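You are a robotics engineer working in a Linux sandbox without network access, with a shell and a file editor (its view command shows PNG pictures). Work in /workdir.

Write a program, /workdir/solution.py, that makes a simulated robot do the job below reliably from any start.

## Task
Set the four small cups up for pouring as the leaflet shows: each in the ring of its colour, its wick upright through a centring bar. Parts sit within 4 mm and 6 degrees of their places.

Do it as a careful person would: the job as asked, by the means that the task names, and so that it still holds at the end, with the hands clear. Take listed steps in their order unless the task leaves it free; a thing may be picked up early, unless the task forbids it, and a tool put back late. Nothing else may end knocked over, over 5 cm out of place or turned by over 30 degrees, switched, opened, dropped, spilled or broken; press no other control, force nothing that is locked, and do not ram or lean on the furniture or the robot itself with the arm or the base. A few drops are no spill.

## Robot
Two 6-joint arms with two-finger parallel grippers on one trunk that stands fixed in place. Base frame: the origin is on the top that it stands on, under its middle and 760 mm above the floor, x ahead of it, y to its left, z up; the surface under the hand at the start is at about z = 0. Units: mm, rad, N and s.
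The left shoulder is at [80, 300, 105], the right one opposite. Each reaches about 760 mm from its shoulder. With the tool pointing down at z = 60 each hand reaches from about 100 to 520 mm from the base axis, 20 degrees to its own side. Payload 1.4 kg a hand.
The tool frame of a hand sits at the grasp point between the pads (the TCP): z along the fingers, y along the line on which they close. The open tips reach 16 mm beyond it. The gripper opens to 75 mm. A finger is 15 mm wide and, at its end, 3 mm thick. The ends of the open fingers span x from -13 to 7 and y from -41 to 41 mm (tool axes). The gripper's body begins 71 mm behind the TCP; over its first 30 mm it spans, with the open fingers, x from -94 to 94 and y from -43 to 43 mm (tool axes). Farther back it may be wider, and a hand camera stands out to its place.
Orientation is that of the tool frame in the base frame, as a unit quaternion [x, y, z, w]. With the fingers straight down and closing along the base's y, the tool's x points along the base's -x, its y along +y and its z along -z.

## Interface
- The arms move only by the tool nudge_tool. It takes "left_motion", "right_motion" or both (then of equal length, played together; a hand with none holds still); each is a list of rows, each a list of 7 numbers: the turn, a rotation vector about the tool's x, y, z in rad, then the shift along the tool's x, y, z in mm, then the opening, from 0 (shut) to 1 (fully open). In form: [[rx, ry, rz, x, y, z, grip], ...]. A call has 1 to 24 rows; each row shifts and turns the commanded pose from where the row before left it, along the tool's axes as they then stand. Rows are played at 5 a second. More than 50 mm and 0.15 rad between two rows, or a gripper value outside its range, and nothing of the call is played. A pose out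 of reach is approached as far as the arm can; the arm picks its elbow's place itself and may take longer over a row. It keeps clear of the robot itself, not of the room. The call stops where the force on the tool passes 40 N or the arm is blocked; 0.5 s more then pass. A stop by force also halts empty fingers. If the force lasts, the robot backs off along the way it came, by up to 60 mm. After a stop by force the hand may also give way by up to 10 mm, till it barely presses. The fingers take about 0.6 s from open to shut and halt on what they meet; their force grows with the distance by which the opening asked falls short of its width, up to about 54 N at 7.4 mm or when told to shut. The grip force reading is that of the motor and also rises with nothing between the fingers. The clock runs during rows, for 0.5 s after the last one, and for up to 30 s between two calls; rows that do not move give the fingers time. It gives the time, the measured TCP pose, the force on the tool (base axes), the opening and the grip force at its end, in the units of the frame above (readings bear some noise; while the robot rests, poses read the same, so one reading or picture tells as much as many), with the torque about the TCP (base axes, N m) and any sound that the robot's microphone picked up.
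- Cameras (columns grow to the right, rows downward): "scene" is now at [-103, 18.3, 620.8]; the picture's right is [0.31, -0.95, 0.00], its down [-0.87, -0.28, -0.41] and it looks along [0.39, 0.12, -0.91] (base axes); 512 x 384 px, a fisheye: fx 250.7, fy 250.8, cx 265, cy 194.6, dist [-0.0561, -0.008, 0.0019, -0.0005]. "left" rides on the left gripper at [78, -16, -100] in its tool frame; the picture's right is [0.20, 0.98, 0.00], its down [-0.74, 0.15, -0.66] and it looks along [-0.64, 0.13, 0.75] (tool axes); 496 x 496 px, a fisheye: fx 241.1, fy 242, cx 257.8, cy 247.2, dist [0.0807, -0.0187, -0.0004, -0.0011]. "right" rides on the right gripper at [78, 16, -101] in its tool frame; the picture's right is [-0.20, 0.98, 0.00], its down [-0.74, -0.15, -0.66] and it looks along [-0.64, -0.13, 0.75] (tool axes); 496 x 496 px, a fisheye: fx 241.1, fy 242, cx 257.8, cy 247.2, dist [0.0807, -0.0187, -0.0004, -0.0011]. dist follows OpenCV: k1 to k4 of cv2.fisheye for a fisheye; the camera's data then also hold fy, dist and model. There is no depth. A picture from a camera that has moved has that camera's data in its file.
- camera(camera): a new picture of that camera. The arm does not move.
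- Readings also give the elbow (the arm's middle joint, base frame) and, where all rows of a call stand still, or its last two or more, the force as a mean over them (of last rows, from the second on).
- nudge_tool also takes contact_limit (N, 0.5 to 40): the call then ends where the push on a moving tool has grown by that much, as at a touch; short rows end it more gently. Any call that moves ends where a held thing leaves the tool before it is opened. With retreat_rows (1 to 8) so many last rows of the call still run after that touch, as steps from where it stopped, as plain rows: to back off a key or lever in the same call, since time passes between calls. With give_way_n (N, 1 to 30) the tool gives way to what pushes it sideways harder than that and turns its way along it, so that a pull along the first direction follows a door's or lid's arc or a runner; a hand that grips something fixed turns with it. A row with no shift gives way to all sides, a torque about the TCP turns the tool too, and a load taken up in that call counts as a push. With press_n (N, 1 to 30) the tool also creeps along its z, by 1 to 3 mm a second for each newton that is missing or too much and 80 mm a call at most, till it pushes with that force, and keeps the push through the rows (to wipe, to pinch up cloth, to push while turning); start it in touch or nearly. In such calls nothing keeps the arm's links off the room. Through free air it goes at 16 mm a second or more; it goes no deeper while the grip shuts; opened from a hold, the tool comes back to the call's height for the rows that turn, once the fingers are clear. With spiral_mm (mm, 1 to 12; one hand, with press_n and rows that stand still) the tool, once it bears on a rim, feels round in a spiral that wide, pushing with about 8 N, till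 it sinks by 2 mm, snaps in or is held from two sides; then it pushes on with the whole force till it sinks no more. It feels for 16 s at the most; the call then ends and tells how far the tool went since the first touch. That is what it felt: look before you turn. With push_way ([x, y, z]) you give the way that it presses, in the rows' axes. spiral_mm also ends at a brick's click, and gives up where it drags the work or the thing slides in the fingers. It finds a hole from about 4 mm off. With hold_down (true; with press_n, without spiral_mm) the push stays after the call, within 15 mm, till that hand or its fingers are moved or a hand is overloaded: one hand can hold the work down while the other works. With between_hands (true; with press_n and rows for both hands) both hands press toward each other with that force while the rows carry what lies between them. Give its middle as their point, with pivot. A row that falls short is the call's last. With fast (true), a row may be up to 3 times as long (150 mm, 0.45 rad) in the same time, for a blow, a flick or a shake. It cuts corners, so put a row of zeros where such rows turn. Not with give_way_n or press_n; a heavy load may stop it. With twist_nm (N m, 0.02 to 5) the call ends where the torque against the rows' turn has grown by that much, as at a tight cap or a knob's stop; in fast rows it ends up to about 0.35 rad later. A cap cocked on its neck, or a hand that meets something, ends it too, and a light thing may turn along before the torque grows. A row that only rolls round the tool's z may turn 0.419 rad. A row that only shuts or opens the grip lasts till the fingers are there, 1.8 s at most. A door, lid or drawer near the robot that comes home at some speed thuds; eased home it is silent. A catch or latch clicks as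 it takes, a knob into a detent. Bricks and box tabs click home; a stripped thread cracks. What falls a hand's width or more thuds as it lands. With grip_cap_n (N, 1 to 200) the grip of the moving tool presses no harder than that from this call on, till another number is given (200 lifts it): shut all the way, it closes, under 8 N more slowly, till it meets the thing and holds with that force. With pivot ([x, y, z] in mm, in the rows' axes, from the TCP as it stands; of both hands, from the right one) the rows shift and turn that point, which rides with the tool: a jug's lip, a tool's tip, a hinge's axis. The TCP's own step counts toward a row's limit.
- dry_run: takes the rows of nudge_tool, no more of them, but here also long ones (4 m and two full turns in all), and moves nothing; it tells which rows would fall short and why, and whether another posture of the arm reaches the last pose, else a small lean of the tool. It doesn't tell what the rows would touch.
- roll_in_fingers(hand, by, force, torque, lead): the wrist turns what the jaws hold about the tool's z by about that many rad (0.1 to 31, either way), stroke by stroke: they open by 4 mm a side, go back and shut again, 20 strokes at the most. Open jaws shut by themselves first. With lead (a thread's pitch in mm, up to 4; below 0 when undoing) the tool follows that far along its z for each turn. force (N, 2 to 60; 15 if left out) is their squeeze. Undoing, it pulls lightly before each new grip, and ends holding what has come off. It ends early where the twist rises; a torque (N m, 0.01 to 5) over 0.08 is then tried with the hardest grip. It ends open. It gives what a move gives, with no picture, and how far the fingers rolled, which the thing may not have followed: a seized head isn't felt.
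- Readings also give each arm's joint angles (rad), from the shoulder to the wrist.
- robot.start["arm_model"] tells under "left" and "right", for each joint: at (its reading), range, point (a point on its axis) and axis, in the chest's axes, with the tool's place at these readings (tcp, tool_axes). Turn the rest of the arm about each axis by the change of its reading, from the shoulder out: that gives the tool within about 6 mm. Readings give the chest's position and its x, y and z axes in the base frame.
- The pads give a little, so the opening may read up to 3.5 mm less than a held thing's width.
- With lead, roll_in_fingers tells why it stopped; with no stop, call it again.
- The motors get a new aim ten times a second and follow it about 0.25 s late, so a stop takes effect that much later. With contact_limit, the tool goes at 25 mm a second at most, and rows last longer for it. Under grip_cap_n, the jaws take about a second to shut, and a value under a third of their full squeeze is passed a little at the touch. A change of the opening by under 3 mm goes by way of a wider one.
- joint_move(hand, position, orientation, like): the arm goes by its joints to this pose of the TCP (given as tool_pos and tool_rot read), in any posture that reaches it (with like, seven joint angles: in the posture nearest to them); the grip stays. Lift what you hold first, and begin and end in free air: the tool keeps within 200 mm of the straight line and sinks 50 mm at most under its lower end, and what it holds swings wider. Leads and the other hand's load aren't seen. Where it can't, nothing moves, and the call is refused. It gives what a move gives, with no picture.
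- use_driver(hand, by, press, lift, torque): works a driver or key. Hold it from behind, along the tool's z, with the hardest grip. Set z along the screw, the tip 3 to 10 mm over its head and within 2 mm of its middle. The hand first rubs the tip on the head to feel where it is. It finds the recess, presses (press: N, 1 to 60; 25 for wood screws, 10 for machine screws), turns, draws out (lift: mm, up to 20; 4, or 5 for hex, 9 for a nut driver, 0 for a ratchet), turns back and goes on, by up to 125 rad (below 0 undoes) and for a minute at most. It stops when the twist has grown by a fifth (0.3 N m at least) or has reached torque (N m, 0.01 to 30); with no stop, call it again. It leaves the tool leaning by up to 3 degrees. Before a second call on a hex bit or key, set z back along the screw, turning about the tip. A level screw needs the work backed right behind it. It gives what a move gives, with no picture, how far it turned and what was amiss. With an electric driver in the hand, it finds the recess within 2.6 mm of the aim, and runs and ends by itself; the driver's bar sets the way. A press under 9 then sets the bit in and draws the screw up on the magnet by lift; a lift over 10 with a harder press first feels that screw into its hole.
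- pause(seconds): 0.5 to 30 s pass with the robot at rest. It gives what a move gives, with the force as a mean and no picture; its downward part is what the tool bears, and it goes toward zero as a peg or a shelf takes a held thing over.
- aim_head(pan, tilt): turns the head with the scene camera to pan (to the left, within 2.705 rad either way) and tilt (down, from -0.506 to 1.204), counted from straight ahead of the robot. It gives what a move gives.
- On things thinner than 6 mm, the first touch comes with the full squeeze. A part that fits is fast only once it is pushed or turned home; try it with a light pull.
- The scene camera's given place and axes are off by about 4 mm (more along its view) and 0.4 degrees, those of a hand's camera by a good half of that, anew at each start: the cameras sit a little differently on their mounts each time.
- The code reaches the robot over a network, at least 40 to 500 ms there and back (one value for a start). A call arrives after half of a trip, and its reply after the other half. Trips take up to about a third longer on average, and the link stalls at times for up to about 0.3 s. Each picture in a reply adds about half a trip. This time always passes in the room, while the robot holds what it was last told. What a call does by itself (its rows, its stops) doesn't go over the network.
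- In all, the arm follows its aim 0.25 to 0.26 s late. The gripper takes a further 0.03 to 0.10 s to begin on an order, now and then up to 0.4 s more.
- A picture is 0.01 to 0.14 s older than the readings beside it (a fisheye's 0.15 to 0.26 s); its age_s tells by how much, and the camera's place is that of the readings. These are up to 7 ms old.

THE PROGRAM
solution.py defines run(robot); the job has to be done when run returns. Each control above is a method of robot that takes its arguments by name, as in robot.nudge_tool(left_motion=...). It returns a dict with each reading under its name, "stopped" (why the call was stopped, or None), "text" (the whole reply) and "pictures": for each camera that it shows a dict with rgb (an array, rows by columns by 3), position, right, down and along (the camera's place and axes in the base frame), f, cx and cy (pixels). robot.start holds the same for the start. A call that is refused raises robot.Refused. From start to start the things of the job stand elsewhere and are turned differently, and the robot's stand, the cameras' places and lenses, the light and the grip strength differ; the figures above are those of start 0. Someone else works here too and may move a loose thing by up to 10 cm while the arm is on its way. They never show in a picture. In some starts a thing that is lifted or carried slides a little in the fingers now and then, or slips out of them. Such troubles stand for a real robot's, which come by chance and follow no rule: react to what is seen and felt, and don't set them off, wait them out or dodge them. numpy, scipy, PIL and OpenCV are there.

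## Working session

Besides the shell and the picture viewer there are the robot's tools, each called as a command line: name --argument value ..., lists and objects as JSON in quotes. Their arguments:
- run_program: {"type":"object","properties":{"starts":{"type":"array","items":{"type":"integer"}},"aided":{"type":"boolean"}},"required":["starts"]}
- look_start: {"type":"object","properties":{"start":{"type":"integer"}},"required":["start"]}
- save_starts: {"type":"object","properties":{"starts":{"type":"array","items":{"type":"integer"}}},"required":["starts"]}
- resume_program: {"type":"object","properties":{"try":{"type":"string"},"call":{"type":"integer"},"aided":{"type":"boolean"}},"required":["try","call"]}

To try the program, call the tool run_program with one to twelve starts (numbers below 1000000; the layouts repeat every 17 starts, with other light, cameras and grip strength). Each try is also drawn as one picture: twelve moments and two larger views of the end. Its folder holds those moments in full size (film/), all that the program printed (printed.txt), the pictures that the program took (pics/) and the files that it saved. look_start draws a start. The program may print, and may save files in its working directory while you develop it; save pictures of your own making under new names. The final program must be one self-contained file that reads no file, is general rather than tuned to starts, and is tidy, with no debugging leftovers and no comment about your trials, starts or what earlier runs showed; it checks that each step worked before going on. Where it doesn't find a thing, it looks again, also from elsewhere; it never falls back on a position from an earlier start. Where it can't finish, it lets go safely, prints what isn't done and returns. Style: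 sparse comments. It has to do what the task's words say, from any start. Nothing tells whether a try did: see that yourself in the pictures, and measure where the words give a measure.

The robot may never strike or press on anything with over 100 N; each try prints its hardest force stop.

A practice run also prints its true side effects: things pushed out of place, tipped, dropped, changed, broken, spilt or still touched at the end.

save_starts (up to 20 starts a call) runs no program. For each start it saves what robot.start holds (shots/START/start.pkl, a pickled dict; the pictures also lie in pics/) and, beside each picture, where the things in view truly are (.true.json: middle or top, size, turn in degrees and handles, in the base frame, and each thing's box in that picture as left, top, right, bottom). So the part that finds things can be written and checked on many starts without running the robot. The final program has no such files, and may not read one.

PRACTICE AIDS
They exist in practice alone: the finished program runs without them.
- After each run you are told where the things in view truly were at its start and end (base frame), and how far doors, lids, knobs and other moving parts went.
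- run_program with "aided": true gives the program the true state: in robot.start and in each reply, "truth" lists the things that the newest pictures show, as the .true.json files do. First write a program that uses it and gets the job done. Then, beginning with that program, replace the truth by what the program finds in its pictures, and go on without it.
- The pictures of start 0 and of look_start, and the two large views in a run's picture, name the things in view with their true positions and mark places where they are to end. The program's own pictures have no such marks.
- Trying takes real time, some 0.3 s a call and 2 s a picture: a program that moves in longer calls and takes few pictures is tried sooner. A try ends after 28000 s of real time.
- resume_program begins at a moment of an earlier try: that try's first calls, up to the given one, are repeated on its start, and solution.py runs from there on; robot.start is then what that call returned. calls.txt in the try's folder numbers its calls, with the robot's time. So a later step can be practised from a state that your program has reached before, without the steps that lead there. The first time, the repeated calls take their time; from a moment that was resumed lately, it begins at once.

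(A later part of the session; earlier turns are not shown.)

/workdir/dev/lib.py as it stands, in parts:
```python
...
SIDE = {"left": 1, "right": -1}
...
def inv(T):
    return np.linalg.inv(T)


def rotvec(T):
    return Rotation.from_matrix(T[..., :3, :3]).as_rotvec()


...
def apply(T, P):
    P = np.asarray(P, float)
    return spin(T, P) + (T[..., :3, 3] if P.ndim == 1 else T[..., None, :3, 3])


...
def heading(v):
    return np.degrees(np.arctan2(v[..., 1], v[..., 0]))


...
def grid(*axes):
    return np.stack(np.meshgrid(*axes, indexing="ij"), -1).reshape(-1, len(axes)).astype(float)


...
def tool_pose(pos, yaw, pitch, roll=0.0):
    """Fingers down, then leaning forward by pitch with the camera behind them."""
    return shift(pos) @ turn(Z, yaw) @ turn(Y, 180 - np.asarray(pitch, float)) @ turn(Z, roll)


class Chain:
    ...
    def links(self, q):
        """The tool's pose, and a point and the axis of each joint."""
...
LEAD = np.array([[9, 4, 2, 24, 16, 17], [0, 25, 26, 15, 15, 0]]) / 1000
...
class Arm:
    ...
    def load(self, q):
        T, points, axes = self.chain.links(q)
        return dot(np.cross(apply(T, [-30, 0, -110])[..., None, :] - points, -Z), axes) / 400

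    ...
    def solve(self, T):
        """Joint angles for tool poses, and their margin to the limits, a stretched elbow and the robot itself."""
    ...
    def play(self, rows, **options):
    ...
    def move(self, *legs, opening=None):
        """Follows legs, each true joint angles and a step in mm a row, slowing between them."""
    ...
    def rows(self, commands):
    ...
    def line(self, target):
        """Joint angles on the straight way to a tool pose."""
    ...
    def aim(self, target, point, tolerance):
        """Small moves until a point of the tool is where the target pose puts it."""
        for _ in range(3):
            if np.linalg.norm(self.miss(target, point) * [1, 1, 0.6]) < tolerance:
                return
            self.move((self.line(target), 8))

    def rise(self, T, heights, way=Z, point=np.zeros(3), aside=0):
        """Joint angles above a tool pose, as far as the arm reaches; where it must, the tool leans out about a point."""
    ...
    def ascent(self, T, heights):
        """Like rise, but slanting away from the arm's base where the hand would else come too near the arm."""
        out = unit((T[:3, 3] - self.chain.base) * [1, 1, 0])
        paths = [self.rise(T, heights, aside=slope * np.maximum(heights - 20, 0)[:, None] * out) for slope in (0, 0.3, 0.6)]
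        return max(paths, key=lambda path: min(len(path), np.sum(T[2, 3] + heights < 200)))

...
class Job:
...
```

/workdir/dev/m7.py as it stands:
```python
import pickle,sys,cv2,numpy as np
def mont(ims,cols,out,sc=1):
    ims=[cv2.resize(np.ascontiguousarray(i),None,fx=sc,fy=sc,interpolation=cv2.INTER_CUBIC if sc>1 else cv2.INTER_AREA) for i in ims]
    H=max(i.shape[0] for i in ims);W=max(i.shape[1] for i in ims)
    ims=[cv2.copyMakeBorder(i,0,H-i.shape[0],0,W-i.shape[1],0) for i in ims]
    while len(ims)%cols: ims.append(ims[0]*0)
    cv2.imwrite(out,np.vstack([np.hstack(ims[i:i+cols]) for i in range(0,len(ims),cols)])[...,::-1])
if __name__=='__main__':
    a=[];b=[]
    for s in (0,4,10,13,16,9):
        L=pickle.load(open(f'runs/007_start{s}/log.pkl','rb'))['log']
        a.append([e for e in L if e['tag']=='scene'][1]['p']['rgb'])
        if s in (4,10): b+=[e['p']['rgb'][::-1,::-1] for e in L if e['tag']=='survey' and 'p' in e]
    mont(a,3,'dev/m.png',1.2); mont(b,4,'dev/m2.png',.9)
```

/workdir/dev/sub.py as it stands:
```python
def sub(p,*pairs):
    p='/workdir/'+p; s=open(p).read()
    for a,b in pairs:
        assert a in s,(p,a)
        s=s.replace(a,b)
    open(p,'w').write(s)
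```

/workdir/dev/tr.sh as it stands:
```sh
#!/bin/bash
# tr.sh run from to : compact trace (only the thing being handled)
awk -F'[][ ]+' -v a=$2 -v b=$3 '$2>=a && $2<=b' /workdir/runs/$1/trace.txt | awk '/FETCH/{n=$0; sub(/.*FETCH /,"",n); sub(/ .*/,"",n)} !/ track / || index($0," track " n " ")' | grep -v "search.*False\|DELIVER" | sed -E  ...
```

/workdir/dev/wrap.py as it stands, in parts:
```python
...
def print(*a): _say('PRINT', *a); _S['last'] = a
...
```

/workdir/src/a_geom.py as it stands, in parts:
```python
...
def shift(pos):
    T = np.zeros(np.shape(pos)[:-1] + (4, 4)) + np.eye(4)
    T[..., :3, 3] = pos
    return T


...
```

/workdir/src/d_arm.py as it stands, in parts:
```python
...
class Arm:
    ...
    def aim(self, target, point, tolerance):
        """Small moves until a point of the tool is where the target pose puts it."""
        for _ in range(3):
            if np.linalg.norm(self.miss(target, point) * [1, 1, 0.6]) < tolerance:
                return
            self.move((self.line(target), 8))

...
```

View /workdir/dev/m.png

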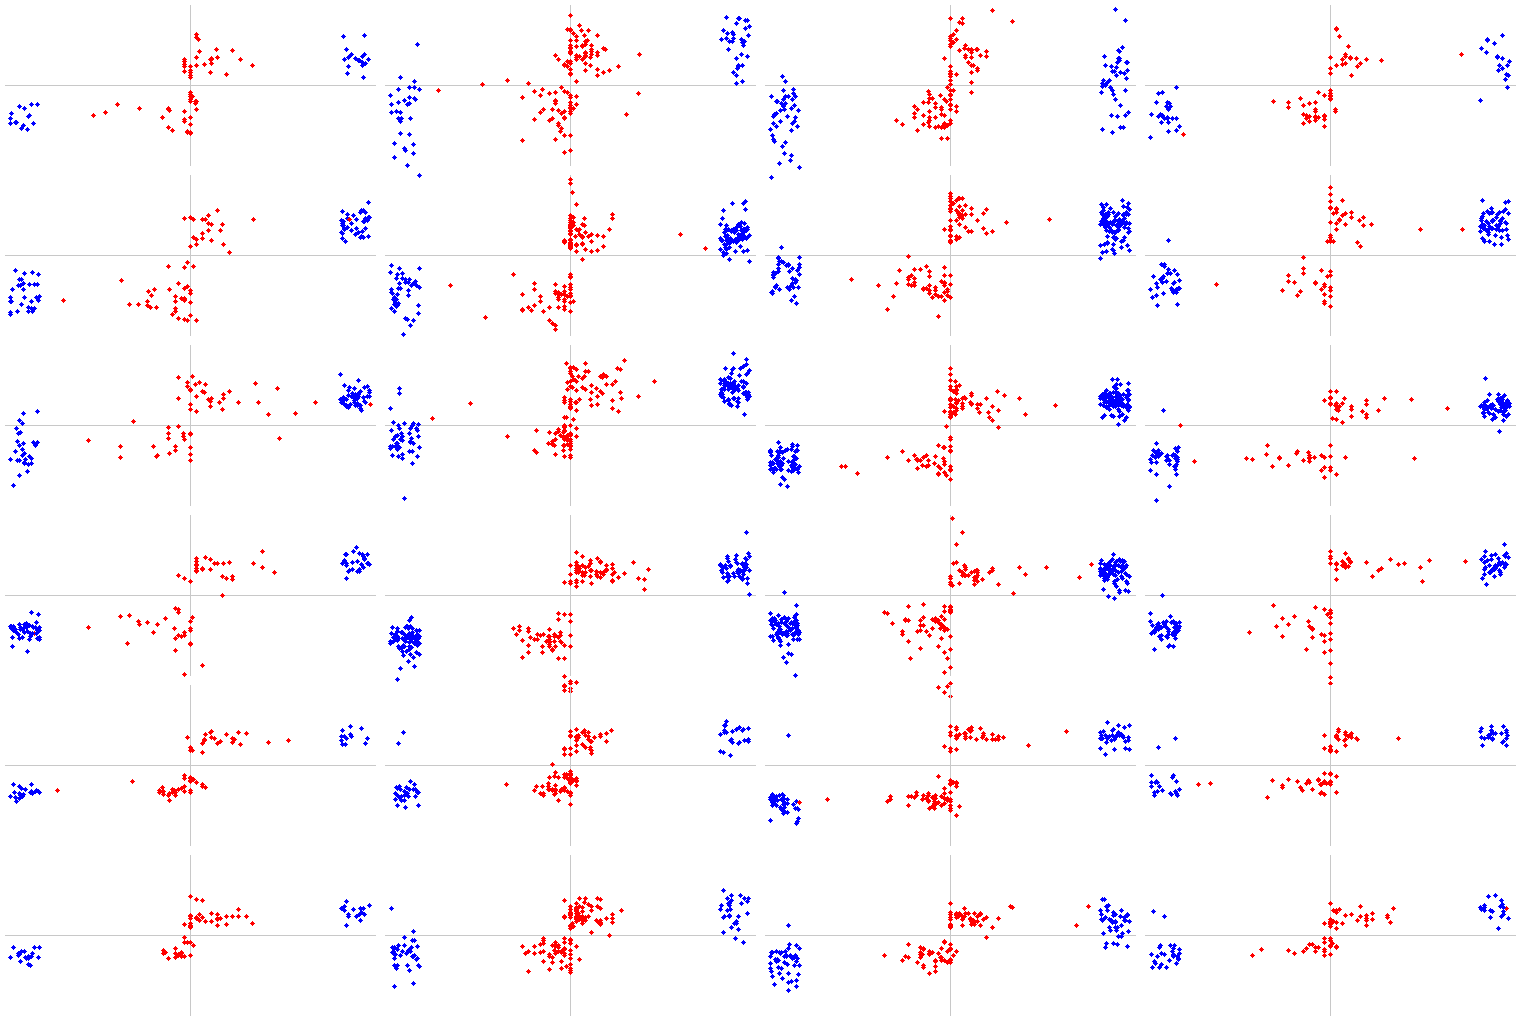

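```bash
cd /workdir/dev && cat > x25.py <<'E'
from util import *
import collections
D=pickle.load(open('moves.pkl','rb')); G=collections.defaultdict(list)
for d in D:
    if np.ptp(d['C'],axis=0).max()>1e-4 and np.abs(d['C'][-1]-d['C'][-2]).max()<1e-5:
        d['small']=len(d['C'])<=5; d['lead']=(d['C'][-1]-d['q1'])*1000; d['fr']=(LEAD[0]+LEAD[1]*np.abs(d['load']))*1000
        dq=(d['q1']-d['q0'])*1000
        d['dir']=np.sign(dq)*(np.abs(dq)>1.5) if d['small'] else np.sign(d['C'][-1]-d['C'][-4])*(np.abs(d['C'][-1]-d['C'][-4])>.004)*(np.sign(d['lead'])==np.sign(d['C'][-1]-d['C'][-4]))
        d['dq']=dq; G[d['s'],d['h']].append(d)
for j in range(6):
    same=[];rev=[];al=[]
    for g in G.values():
        if len(g)<30: continue
        m={s:np.median([d['lead'][j]/d['fr'][j] for d in g if d['dir'][j]==s]) for s in (-1,1)}
        for d in g:
            if d['dir'][j]: d['res']=d['lead'][j]-m[d['dir'][j]]*d['fr'][j]; al.append((d['res'],d['res']*d['dir'][j],d['small'],abs(d['lead'][j])))
        for a,b in zip(g,g[1:]):
            if b['small'] and b['n']==a['n']+1 and a['dir'][j] and b['dir'][j]: (same if a['dir'][j]==b['dir'][j] else rev).append((a['res'],b['res'],abs(b['dq'][j])))
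    al=np.array(al); o=f'j{j} lead {np.median(al[:,3]):.0f} sd {al[:,0].std():.1f} small-long {al[al[:,2]>0,1].mean()-al[al[:,2]==0,1].mean():.1f}'
    for nm,x in (('same',same),('rev',rev)):
        x=np.array(x); k=np.polyfit(x[:,0],x[:,1],1); e=x[:,1]-np.polyval(k,x[:,0]); o+=f' | {nm} n{len(x)} k{k[0]:.2f} sd {e.std():.1f} (dq<5: {e[x[:,2]<5].std():.1f})'
    print(o)
E
python x25.py
```

```text
j0 lead 8 sd 4.7 small-long -1.6 | same n135 k0.63 sd 2.2 (dq<5: 1.8) | rev n208 k0.10 sd 5.9 (dq<5: 9.2)
j1 lead 20 sd 8.1 small-long -1.6 | same n204 k0.87 sd 5.1 (dq<5: 5.5) | rev n226 k0.04 sd 15.7 (dq<5: 21.6)
j2 lead 18 sd 9.3 small-long -3.0 | same n282 k0.83 sd 7.4 (dq<5: 7.3) | rev n267 k0.13 sd 14.9 (dq<5: 15.7)
j3 lead 21 sd 8.3 small-long -1.6 | same n328 k1.01 sd 8.2 (dq<5: 8.0) | rev n328 k0.12 sd 11.0 (dq<5: 17.6)
j4 lead 18 sd 8.3 small-long -5.0 | same n116 k1.06 sd 4.3 (dq<5: 4.3) | rev n232 k-0.11 sd 12.0 (dq<5: 17.0)
j5 lead 15 sd 5.9 small-long -3.3 | same n131 k0.61 sd 4.8 (dq<5: 5.4) | rev n232 k0.01 sd 8.2 (dq<5: 11.5)
```

```bash
cd /workdir/dev && cat > exp18.py <<'E'
import pickle
MASKS = grid(*[[0, 1]] * 6)
def creep(self, target, point, choose, under):
    T, points, axes = self.chain.links(self.joints)
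    lead = self.command - self.motors
    J = np.vstack([np.cross(axes, apply(T, point) - points).T, 60 * axes.T])
    miss = np.r_[-self.miss(target, point), 60 * rotvec(target @ inv(T))]
    ways = np.linalg.pinv(J * MASKS[:, None], 1e-3) @ miss * MASKS
    noise = MASKS * np.where(ways * lead > 0, 0.001, 0.003) * np.linalg.norm(J, axis=0)
    way = ways[np.argmin(((ways @ J.T - miss) ** 2).sum(1) + (noise ** 2).sum(1))] if choose else ways[-1] * (np.abs(ways[-1]) > 0.0012)
    usual = np.where(way < 0, *self.gains) * (LEAD[0] + LEAD[1] * np.abs(self.load(self.joints)))
    lead = np.select([way == 0, way * lead < 0, self.stuck], [lead, under * usual, lead + 0.2 * usual], lead)
    before, commands = self.reading, [self.command, self.motors + way + lead]
    self.command = commands[-1]
    self.play(self.rows(commands + commands[-1:]))
    self.stuck = np.abs(self.reading - before) < 0.0008
def run(robot):
    job = Job(robot); rng = np.random.default_rng(1); out = []
    for arm in job.arms:
        arm.move((arm.ascent(arm.tool, np.linspace(10, 90, 9)), 20), (arm.home, 42))
    for arm in job.arms[::-1]:
        for k in range(48):
            while True:
                p = np.array([rng.uniform(200, 330), SIDE[arm.hand] * rng.uniform(0, 200), 150])
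                T = tool_pose(p, heading(p - arm.chain.base), rng.uniform(15, 35), rng.uniform(-20, 20))
                path = arm.rise(T, np.linspace(0, 40, 6))
                if len(path) == 6 and arm.solve(T)[1] > 0.1: break
            arm.move((path[-1], 42), (path[::-1], 8))
            point = 50 * Z; m = k % 4; seq = [arm.miss(T, point)]; arm.stuck = np.zeros(6, bool)
            for _ in range(5):
                if np.linalg.norm(seq[-1] * [1, 1, .6]) < 1: break
                if m == 0: arm.move((arm.line(T), 8))
                else: creep(arm, T, point, m > 1, 0.85 if m == 3 else 0.7)
                seq.append(arm.miss(T, point))
            out.append((m, seq, np.degrees(np.linalg.norm(rotvec(T @ inv(arm.tool))))))
        arm.move((path[-1], 20), (arm.home, 42))
    pickle.dump(out, open('aim.pkl', 'wb'))
E
cat lib.py exp18.py > ../solution.py
```

```text
(no output)
```

run_program --starts '[9,14,15]' --aided true

```text
start 9: the program ran to its end; ended at 724 s after 346 calls; force stops 0; side effects: none; picture: runs/018_start9/film.png
truly, at the start (base frame, mm): pouring jig middle [260.0, -174.0, 14.0], turned -96.0 degrees; small casting cup middle [172.0, -9.0, 40.0], turned -85.0 degrees; short waxed wick middle [220.0, -498.0, 52.0], turned -90.0 degrees; wick centring bar middle [81.0, -547.0, 6.0], turned 76.0 degrees; small casting cup middle [222.0, 118.0, 40.0], turned -95.0 degrees; short waxed wick middle [280.0, -498.0, 52.0], turned -90.0 degrees; wick centring bar middle [387.0, -461.0, 15.0], turned -179.0 degrees; small casting cup middle [380.0, 42.0, 40.0], turned -32.0 degrees; wick centring bar middle [438.0, -365.0, 15.0], turned 83.0 degrees; small casting cup middle [329.0, 215.0, 25.0], turned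 -156.0 degrees; wick centring bar middle [490.0, -552.0, 6.0], turned 4.0 degrees; craft stick middle [382.0, 265.0, 1.0], turned -66.0 degrees; craft stick middle [337.0, 297.0, 1.0], turned -81.0 degrees; craft stick middle [312.0, 269.0, 1.0], turned -88.0 degrees; craft stick middle [297.0, 291.0, 1.0], turned -90.0 degrees; steel wax pitcher middle [527.0, 306.0, 48.0], turned 10.0 degrees
truly, at the end (base frame, mm): pouring jig middle [260.0, -174.0, 14.0], turned -96.0 degrees; small casting cup middle [172.0, -9.0, 40.0], turned -85.0 degrees; short waxed wick middle [220.0, -498.0, 52.0], turned -90.0 degrees; wick centring bar middle [81.0, -547.0, 6.0], turned 76.0 degrees; small casting cup middle [222.0, 118.0, 40.0], turned -95.0 degrees; short waxed wick middle [280.0, -498.0, 52.0], turned -90.0 degrees; wick centring bar middle [387.0, -461.0, 15.0], turned -179.0 degrees; small casting cup middle [380.0, 42.0, 40.0], turned -32.0 degrees; short waxed wick middle [340.0, -498.0, 52.0], turned -90.0 degrees; wick centring bar middle [438.0, -365.0, 15.0], turned 83.0 degrees; small casting cup middle [329.0, 215.0, 25.0], turned -156.0 degrees; short waxed wick middle [400.0, -498.0, 52.0], turned -90.0 degrees; wick centring bar middle [490.0, -552.0, 6.0], turned 4.0 degrees; kitchen scale middle [50.0, 630.0, 9.0], turned -90.0 degrees; kitchen scale tare button middle [-36.0, 575.0, 19.0], slid to -0.0 (shut 0.0, open 2.0); wax pellet tub middle [245.0, 640.0, 55.0], turned -70.0 degrees
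truly, parts that move: kitchen scale tare button slides from 0 (shut) to 2 (open) mm: -0 at the start, -0 to -0 on the way, -0 at the end

start 14: the program ran to its end; ended at 602 s after 288 calls; force stops 0; side effects: none; picture: runs/018_start14/film.png
truly, at the start (base frame, mm): pouring jig middle [230.0, 107.0, 14.0], turned -106.0 degrees; small casting cup middle [237.0, 299.0, 40.0], turned 35.0 degrees; short waxed wick middle [221.0, -187.0, 52.0], turned -94.0 degrees; wick centring bar middle [43.0, -122.0, 6.0], turned 82.0 degrees; small casting cup middle [230.0, 429.0, 40.0], turned 78.0 degrees; short waxed wick middle [281.0, -191.0, 52.0], turned -94.0 degrees; wick centring bar middle [263.0, -83.0, 15.0], turned 142.0 degrees; small casting cup middle [493.0, 431.0, 25.0], turned -87.0 degrees; short waxed wick middle [341.0, -195.0, 52.0], turned -94.0 degrees; wick centring bar middle [437.0, -97.0, 15.0], turned 148.0 degrees; small casting cup middle [328.0, 519.0, 25.0], turned -6.0 degrees; short waxed wick middle [401.0, -198.0, 52.0], turned -94.0 degrees; wick centring bar middle [490.0, -224.0, 6.0], turned -4.0 degrees; steel wax pitcher middle [413.0, -426.0, 48.0], turned 60.0 degrees; casting cup board middle [307.0, 364.0, 5.0], turned -89.0 degrees; left hot plate heat dial middle [523.0, -395.0, 43.0], turned to 210.0 degrees (shut 210.0, open 0.0)
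truly, at the end (base frame, mm): pouring jig middle [230.0, 107.0, 14.0], turned -106.0 degrees; small casting cup middle [237.0, 299.0, 40.0], turned 35.0 degrees; wick centring bar middle [43.0, -122.0, 6.0], turned 82.0 degrees; small casting cup middle [230.0, 429.0, 40.0], turned 78.0 degrees; wick centring bar middle [263.0, -83.0, 15.0], turned 142.0 degrees; small casting cup middle [493.0, 431.0, 25.0], turned -87.0 degrees; wick centring bar middle [437.0, -97.0, 15.0], turned 148.0 degrees; small casting cup middle [328.0, 519.0, 25.0], turned -6.0 degrees; wick centring bar middle [490.0, -224.0, 6.0], turned -4.0 degrees; sponge middle [25.0, -530.0, 16.0]; candle snuffer middle [58.0, -670.0, 15.0], turned 174.0 degrees; trivet middle [250.0, -610.0, 9.0], turned -85.0 degrees; craft stick middle [270.0, 585.0, 1.0], turned -92.0 degrees; craft stick middle [282.0, 574.0, 1.0], turned -91.0 degrees; craft stick middle [297.0, 591.0, 1.0], turned -90.0 degrees; casting cup board middle [307.0, 364.0, 5.0], turned -89.0 degrees
truly, parts that move: left hot plate heat dial turns from 210 (shut) to 0 (open) degrees: 210 at the start, 210 to 210 on the way, 210 at the end

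start 15: the program ran to its end; ended at 594 s after 281 calls; force stops 0; side effects: none; picture: runs/018_start15/film.png
truly, at the start (base frame, mm): pouring jig middle [251.0, -151.0, 14.0], turned -89.0 degrees; small casting cup middle [143.0, 96.0, 25.0], turned -82.0 degrees; short waxed wick middle [218.0, -507.0, 52.0], turned -89.0 degrees; wick centring bar middle [96.0, -463.0, 6.0], turned -167.0 degrees; small casting cup middle [143.0, 1.0, 25.0], turned 85.0 degrees; short waxed wick middle [278.0, -505.0, 52.0], turned -89.0 degrees; wick centring bar middle [439.0, -450.0, 14.0], turned 0.0 degrees; small casting cup middle [406.0, 18.0, 40.0], turned -57.0 degrees; short waxed wick middle [338.0, -504.0, 52.0], turned -89.0 degrees; wick centring bar middle [356.0, -393.0, 15.0], turned 48.0 degrees; small casting cup middle [414.0, 147.0, 40.0], turned 174.0 degrees; short waxed wick middle [398.0, -503.0, 52.0], turned -89.0 degrees; wick centring bar middle [391.0, -258.0, 6.0], turned -86.0 degrees; craft stick middle [382.0, 265.0, 1.0], turned -66.0 degrees; craft stick middle [337.0, 297.0, 1.0], turned -81.0 degrees; craft stick middle [312.0, 269.0, 1.0], turned -88.0 degrees
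truly, at the end (base frame, mm): pouring jig middle [251.0, -151.0, 14.0], turned -89.0 degrees; small casting cup middle [143.0, 96.0, 25.0], turned -82.0 degrees; short waxed wick middle [218.0, -507.0, 52.0], turned -89.0 degrees; wick centring bar middle [96.0, -463.0, 6.0], turned -167.0 degrees; small casting cup middle [143.0, 1.0, 25.0], turned 85.0 degrees; short waxed wick middle [278.0, -505.0, 52.0], turned -89.0 degrees; wick centring bar middle [439.0, -450.0, 14.0], turned 0.0 degrees; small casting cup middle [406.0, 18.0, 40.0], turned -57.0 degrees; short waxed wick middle [338.0, -504.0, 52.0], turned -89.0 degrees; wick centring bar middle [356.0, -393.0, 15.0], turned 48.0 degrees; small casting cup middle [414.0, 147.0, 40.0], turned 174.0 degrees; short waxed wick middle [398.0, -503.0, 52.0], turned -89.0 degrees; wick centring bar middle [391.0, -258.0, 6.0], turned -86.0 degrees; kitchen scale middle [50.0, 630.0, 9.0], turned -90.0 degrees; kitchen scale tare button middle [-36.0, 575.0, 19.0], slid to -0.0 (shut 0.0, open 2.0); wax pellet tub middle [245.0, 640.0, 55.0], turned -70.0 degrees
truly, parts that move: kitchen scale tare button slides from 0 (shut) to 2 (open) mm: -0 at the start, -0 to -0 on the way, -0 at the end
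```

```bash
cd /workdir/dev && python - <<'E'
import pickle,glob,numpy as np
np.set_printoptions(precision=1,suppress=True)
O=[o for f in glob.glob('../runs/018*/aim.pkl') for o in pickle.load(open(f,'rb'))]
for m in range(4):
    S=[[np.linalg.norm(x*[1,1,.6]) for x in s] for k,s,a in O if k==m]
    print(m,len(S),'moves',np.mean([len(s)-1 for s in S]).round(2),*[np.percentile([s[min(i,len(s)-1)] for s in S],[50,90,100]) for i in (0,1,2,3,5)],'ang',np.percentile([a for k,s,a in O if k==m],[50,100]))
E
```

```text
0 72 moves 2.08 [1.6 3.2 7.4] [1.1 2.4 4.8] [0.9 2.1 5.5] [0.8 1.3 2.6] [0.8 1.1 2.2] ang [0.3 0.7]
1 72 moves 2.21 [1.4 2.7 3.7] [0.9 1.9 3.1] [0.9 2.  3.9] [0.8 1.9 3.1] [0.8 2.2 4.7] ang [0.3 1.1]
2 72 moves 1.86 [1.4 2.5 4.2] [1.  1.9 3.4] [0.8 1.5 2.3] [0.8 1.5 3.3] [0.7 1.  3.5] ang [0.5 1.1]
3 72 moves 2.15 [1.4 2.7 4.6] [1.  1.8 3.3] [0.9 1.8 2.3] [0.9 1.9 2.4] [0.8 1.1 3.4] ang [0.5 1.8]
```

```bash
cd /workdir/dev && python - <<'E'
from sub import sub
sub('src/d_arm.py',('''        """Small moves until a point of the tool is where the target pose puts it."""
        for _ in range(3):
            if np.linalg.norm(self.miss(target, point) * [1, 1, 0.6]) < tolerance:
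                return
''','''        """Small moves until a point of the tool is where the target pose puts it, or rests just above that."""
        for count in range(6):
            if count == 2:
                target = shift(np.clip(self.miss(target, point)[2], 0, 4) * Z) @ target
            if np.linalg.norm(self.miss(target, point) * [1, 1, 0.6]) < tolerance + 0.1 * count:
                return
'''))
E
./tr.sh 017_start11 359 375 190; ./tr.sh 017_start11 404 412 190
```

```text
[359 836] jig True sup 0.54 seen 0.58 at [245.7 127.5 28.2] tilt 0 yaw -77 | err [-1.3 8.5 0.2] tt 0
[359 836] judge bar1 True green 2 in jig [-0.9 1.9 1. ] sup 0.44 seen 0.91
[359 836] => ring green in jig [-48.3 -44.9 42.1]
[359 836] FETCH bar3 -> blue right c1.2 [431.6 -89.3 24.6] lean 30 j6 101 j7 20 m0.97 at [423.8 -90.6 11.2] tilt 0 yaw 10 | err [9.8 15.4 -3.8] tt 0
[361 842] track bar3 True sup 0.76 seen 1.00 at [427.3 -92.6 6.6] tilt 1 yaw 10 | err [13.3 13.4 -8.4] tt 0
[363 845] track bar3 True sup 0.71 seen 1.00 at [431.1 -90.9 5.5] tilt 6 yaw 10 | err [17.1 15.1 -9.5] tt 0
[365 848] track bar3 True sup 0.70 seen 1.00 at [426.5 -89.9 8. ] tilt 0 yaw 10 | err [12.5 16.1 -7. ] tt 0
[367 850] track bar3 True sup 0.70 seen 1.00 at [431.7 -90.9 6.1] tilt 6 yaw 10 | err [17.7 15.1 -8.9] tt 0
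[369 853] track bar3 True sup 0.69 seen 1.00 at [427.2 -90.4 8.6] tilt 0 yaw 10 | err [13.2 15.6 -6.4] tt 0
[371 856] track bar3 True sup 0.69 seen 1.00 at [431.1 -91.2 6. ] tilt 6 yaw 10 | err [17.1 14.8 -9. ] tt 0
[373 859] track bar3 True sup 0.67 seen 1.00 at [427.9 -91.2 7.9] tilt 0 yaw 10 | err [13.9 14.8 -7.1] tt 0
[373 859] PRINT the hand finds no way in
[373 859] RECOVER <run_path>.Setback: the hand finds no way in
[374 862] FETCH bar3 -> blue right c1.3 [435.7 -89.8 21.3] lean 30 j6 101 j7 19 m0.99 at [427.9 -91.2 7.9] tilt 0 yaw 10 | err [13.9 14.8 -7.1] tt 0
[404 909] FETCH bar2 -> blue left c1.8 [84.8 -132.5 17.1] lean 15 j6 90 j7 1 m0.04 at [84.2 -122.6 3.9] tilt 0 yaw -86 | err [10.2 -5.6 -2.1] tt 0
[409 931] track bar2 True sup 0.71 seen 1.00 at [83.8 -122.6 4.8] tilt 5 yaw -85 | err [9.8 -5.6 -1.2] tt 0
[411 936] track bar2 True sup 0.69 seen 1.00 at [83.7 -119.8 7.7] tilt 0 yaw -85 | err [9.7 -2.8 1.7] tt 0
```

```bash
cd /workdir; ls; wc src/*; cat build.sh
```

```text
build.sh
dev
pics
runs
shots
solution.py
src
start0
  180   860  6575 src/a_geom.py
  240  1645 12104 src/b_view.py
  257  2026 14125 src/c_things.py
  238  1406 11751 src/d_arm.py
   79   511  4104 src/e_room.py
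  207  1450 11547 src/f_world.py
   94   646  5532 src/g_plan.py
  441  2560 22805 src/h_job.py
 1736 11104 88543 total
#!/bin/bash
# ./build.sh [final]  -> solution.py ; always refreshes dev/lib.py
cd /workdir
python - "$1" <<'P'
import glob,sys
s="\n\n\n".join(open(f).read().strip("\n") for f in sorted(glob.glob("src/?_*.py")))+"\n"
open("dev/lib.py","w").write(s)
if sys.argv[1]=="final": open("solution.py","w").write(s)
elif sys.argv[1]=="dev": open("solution.py","w").write(s+"\n\n"+open("dev/wrap.py").read())
P
```

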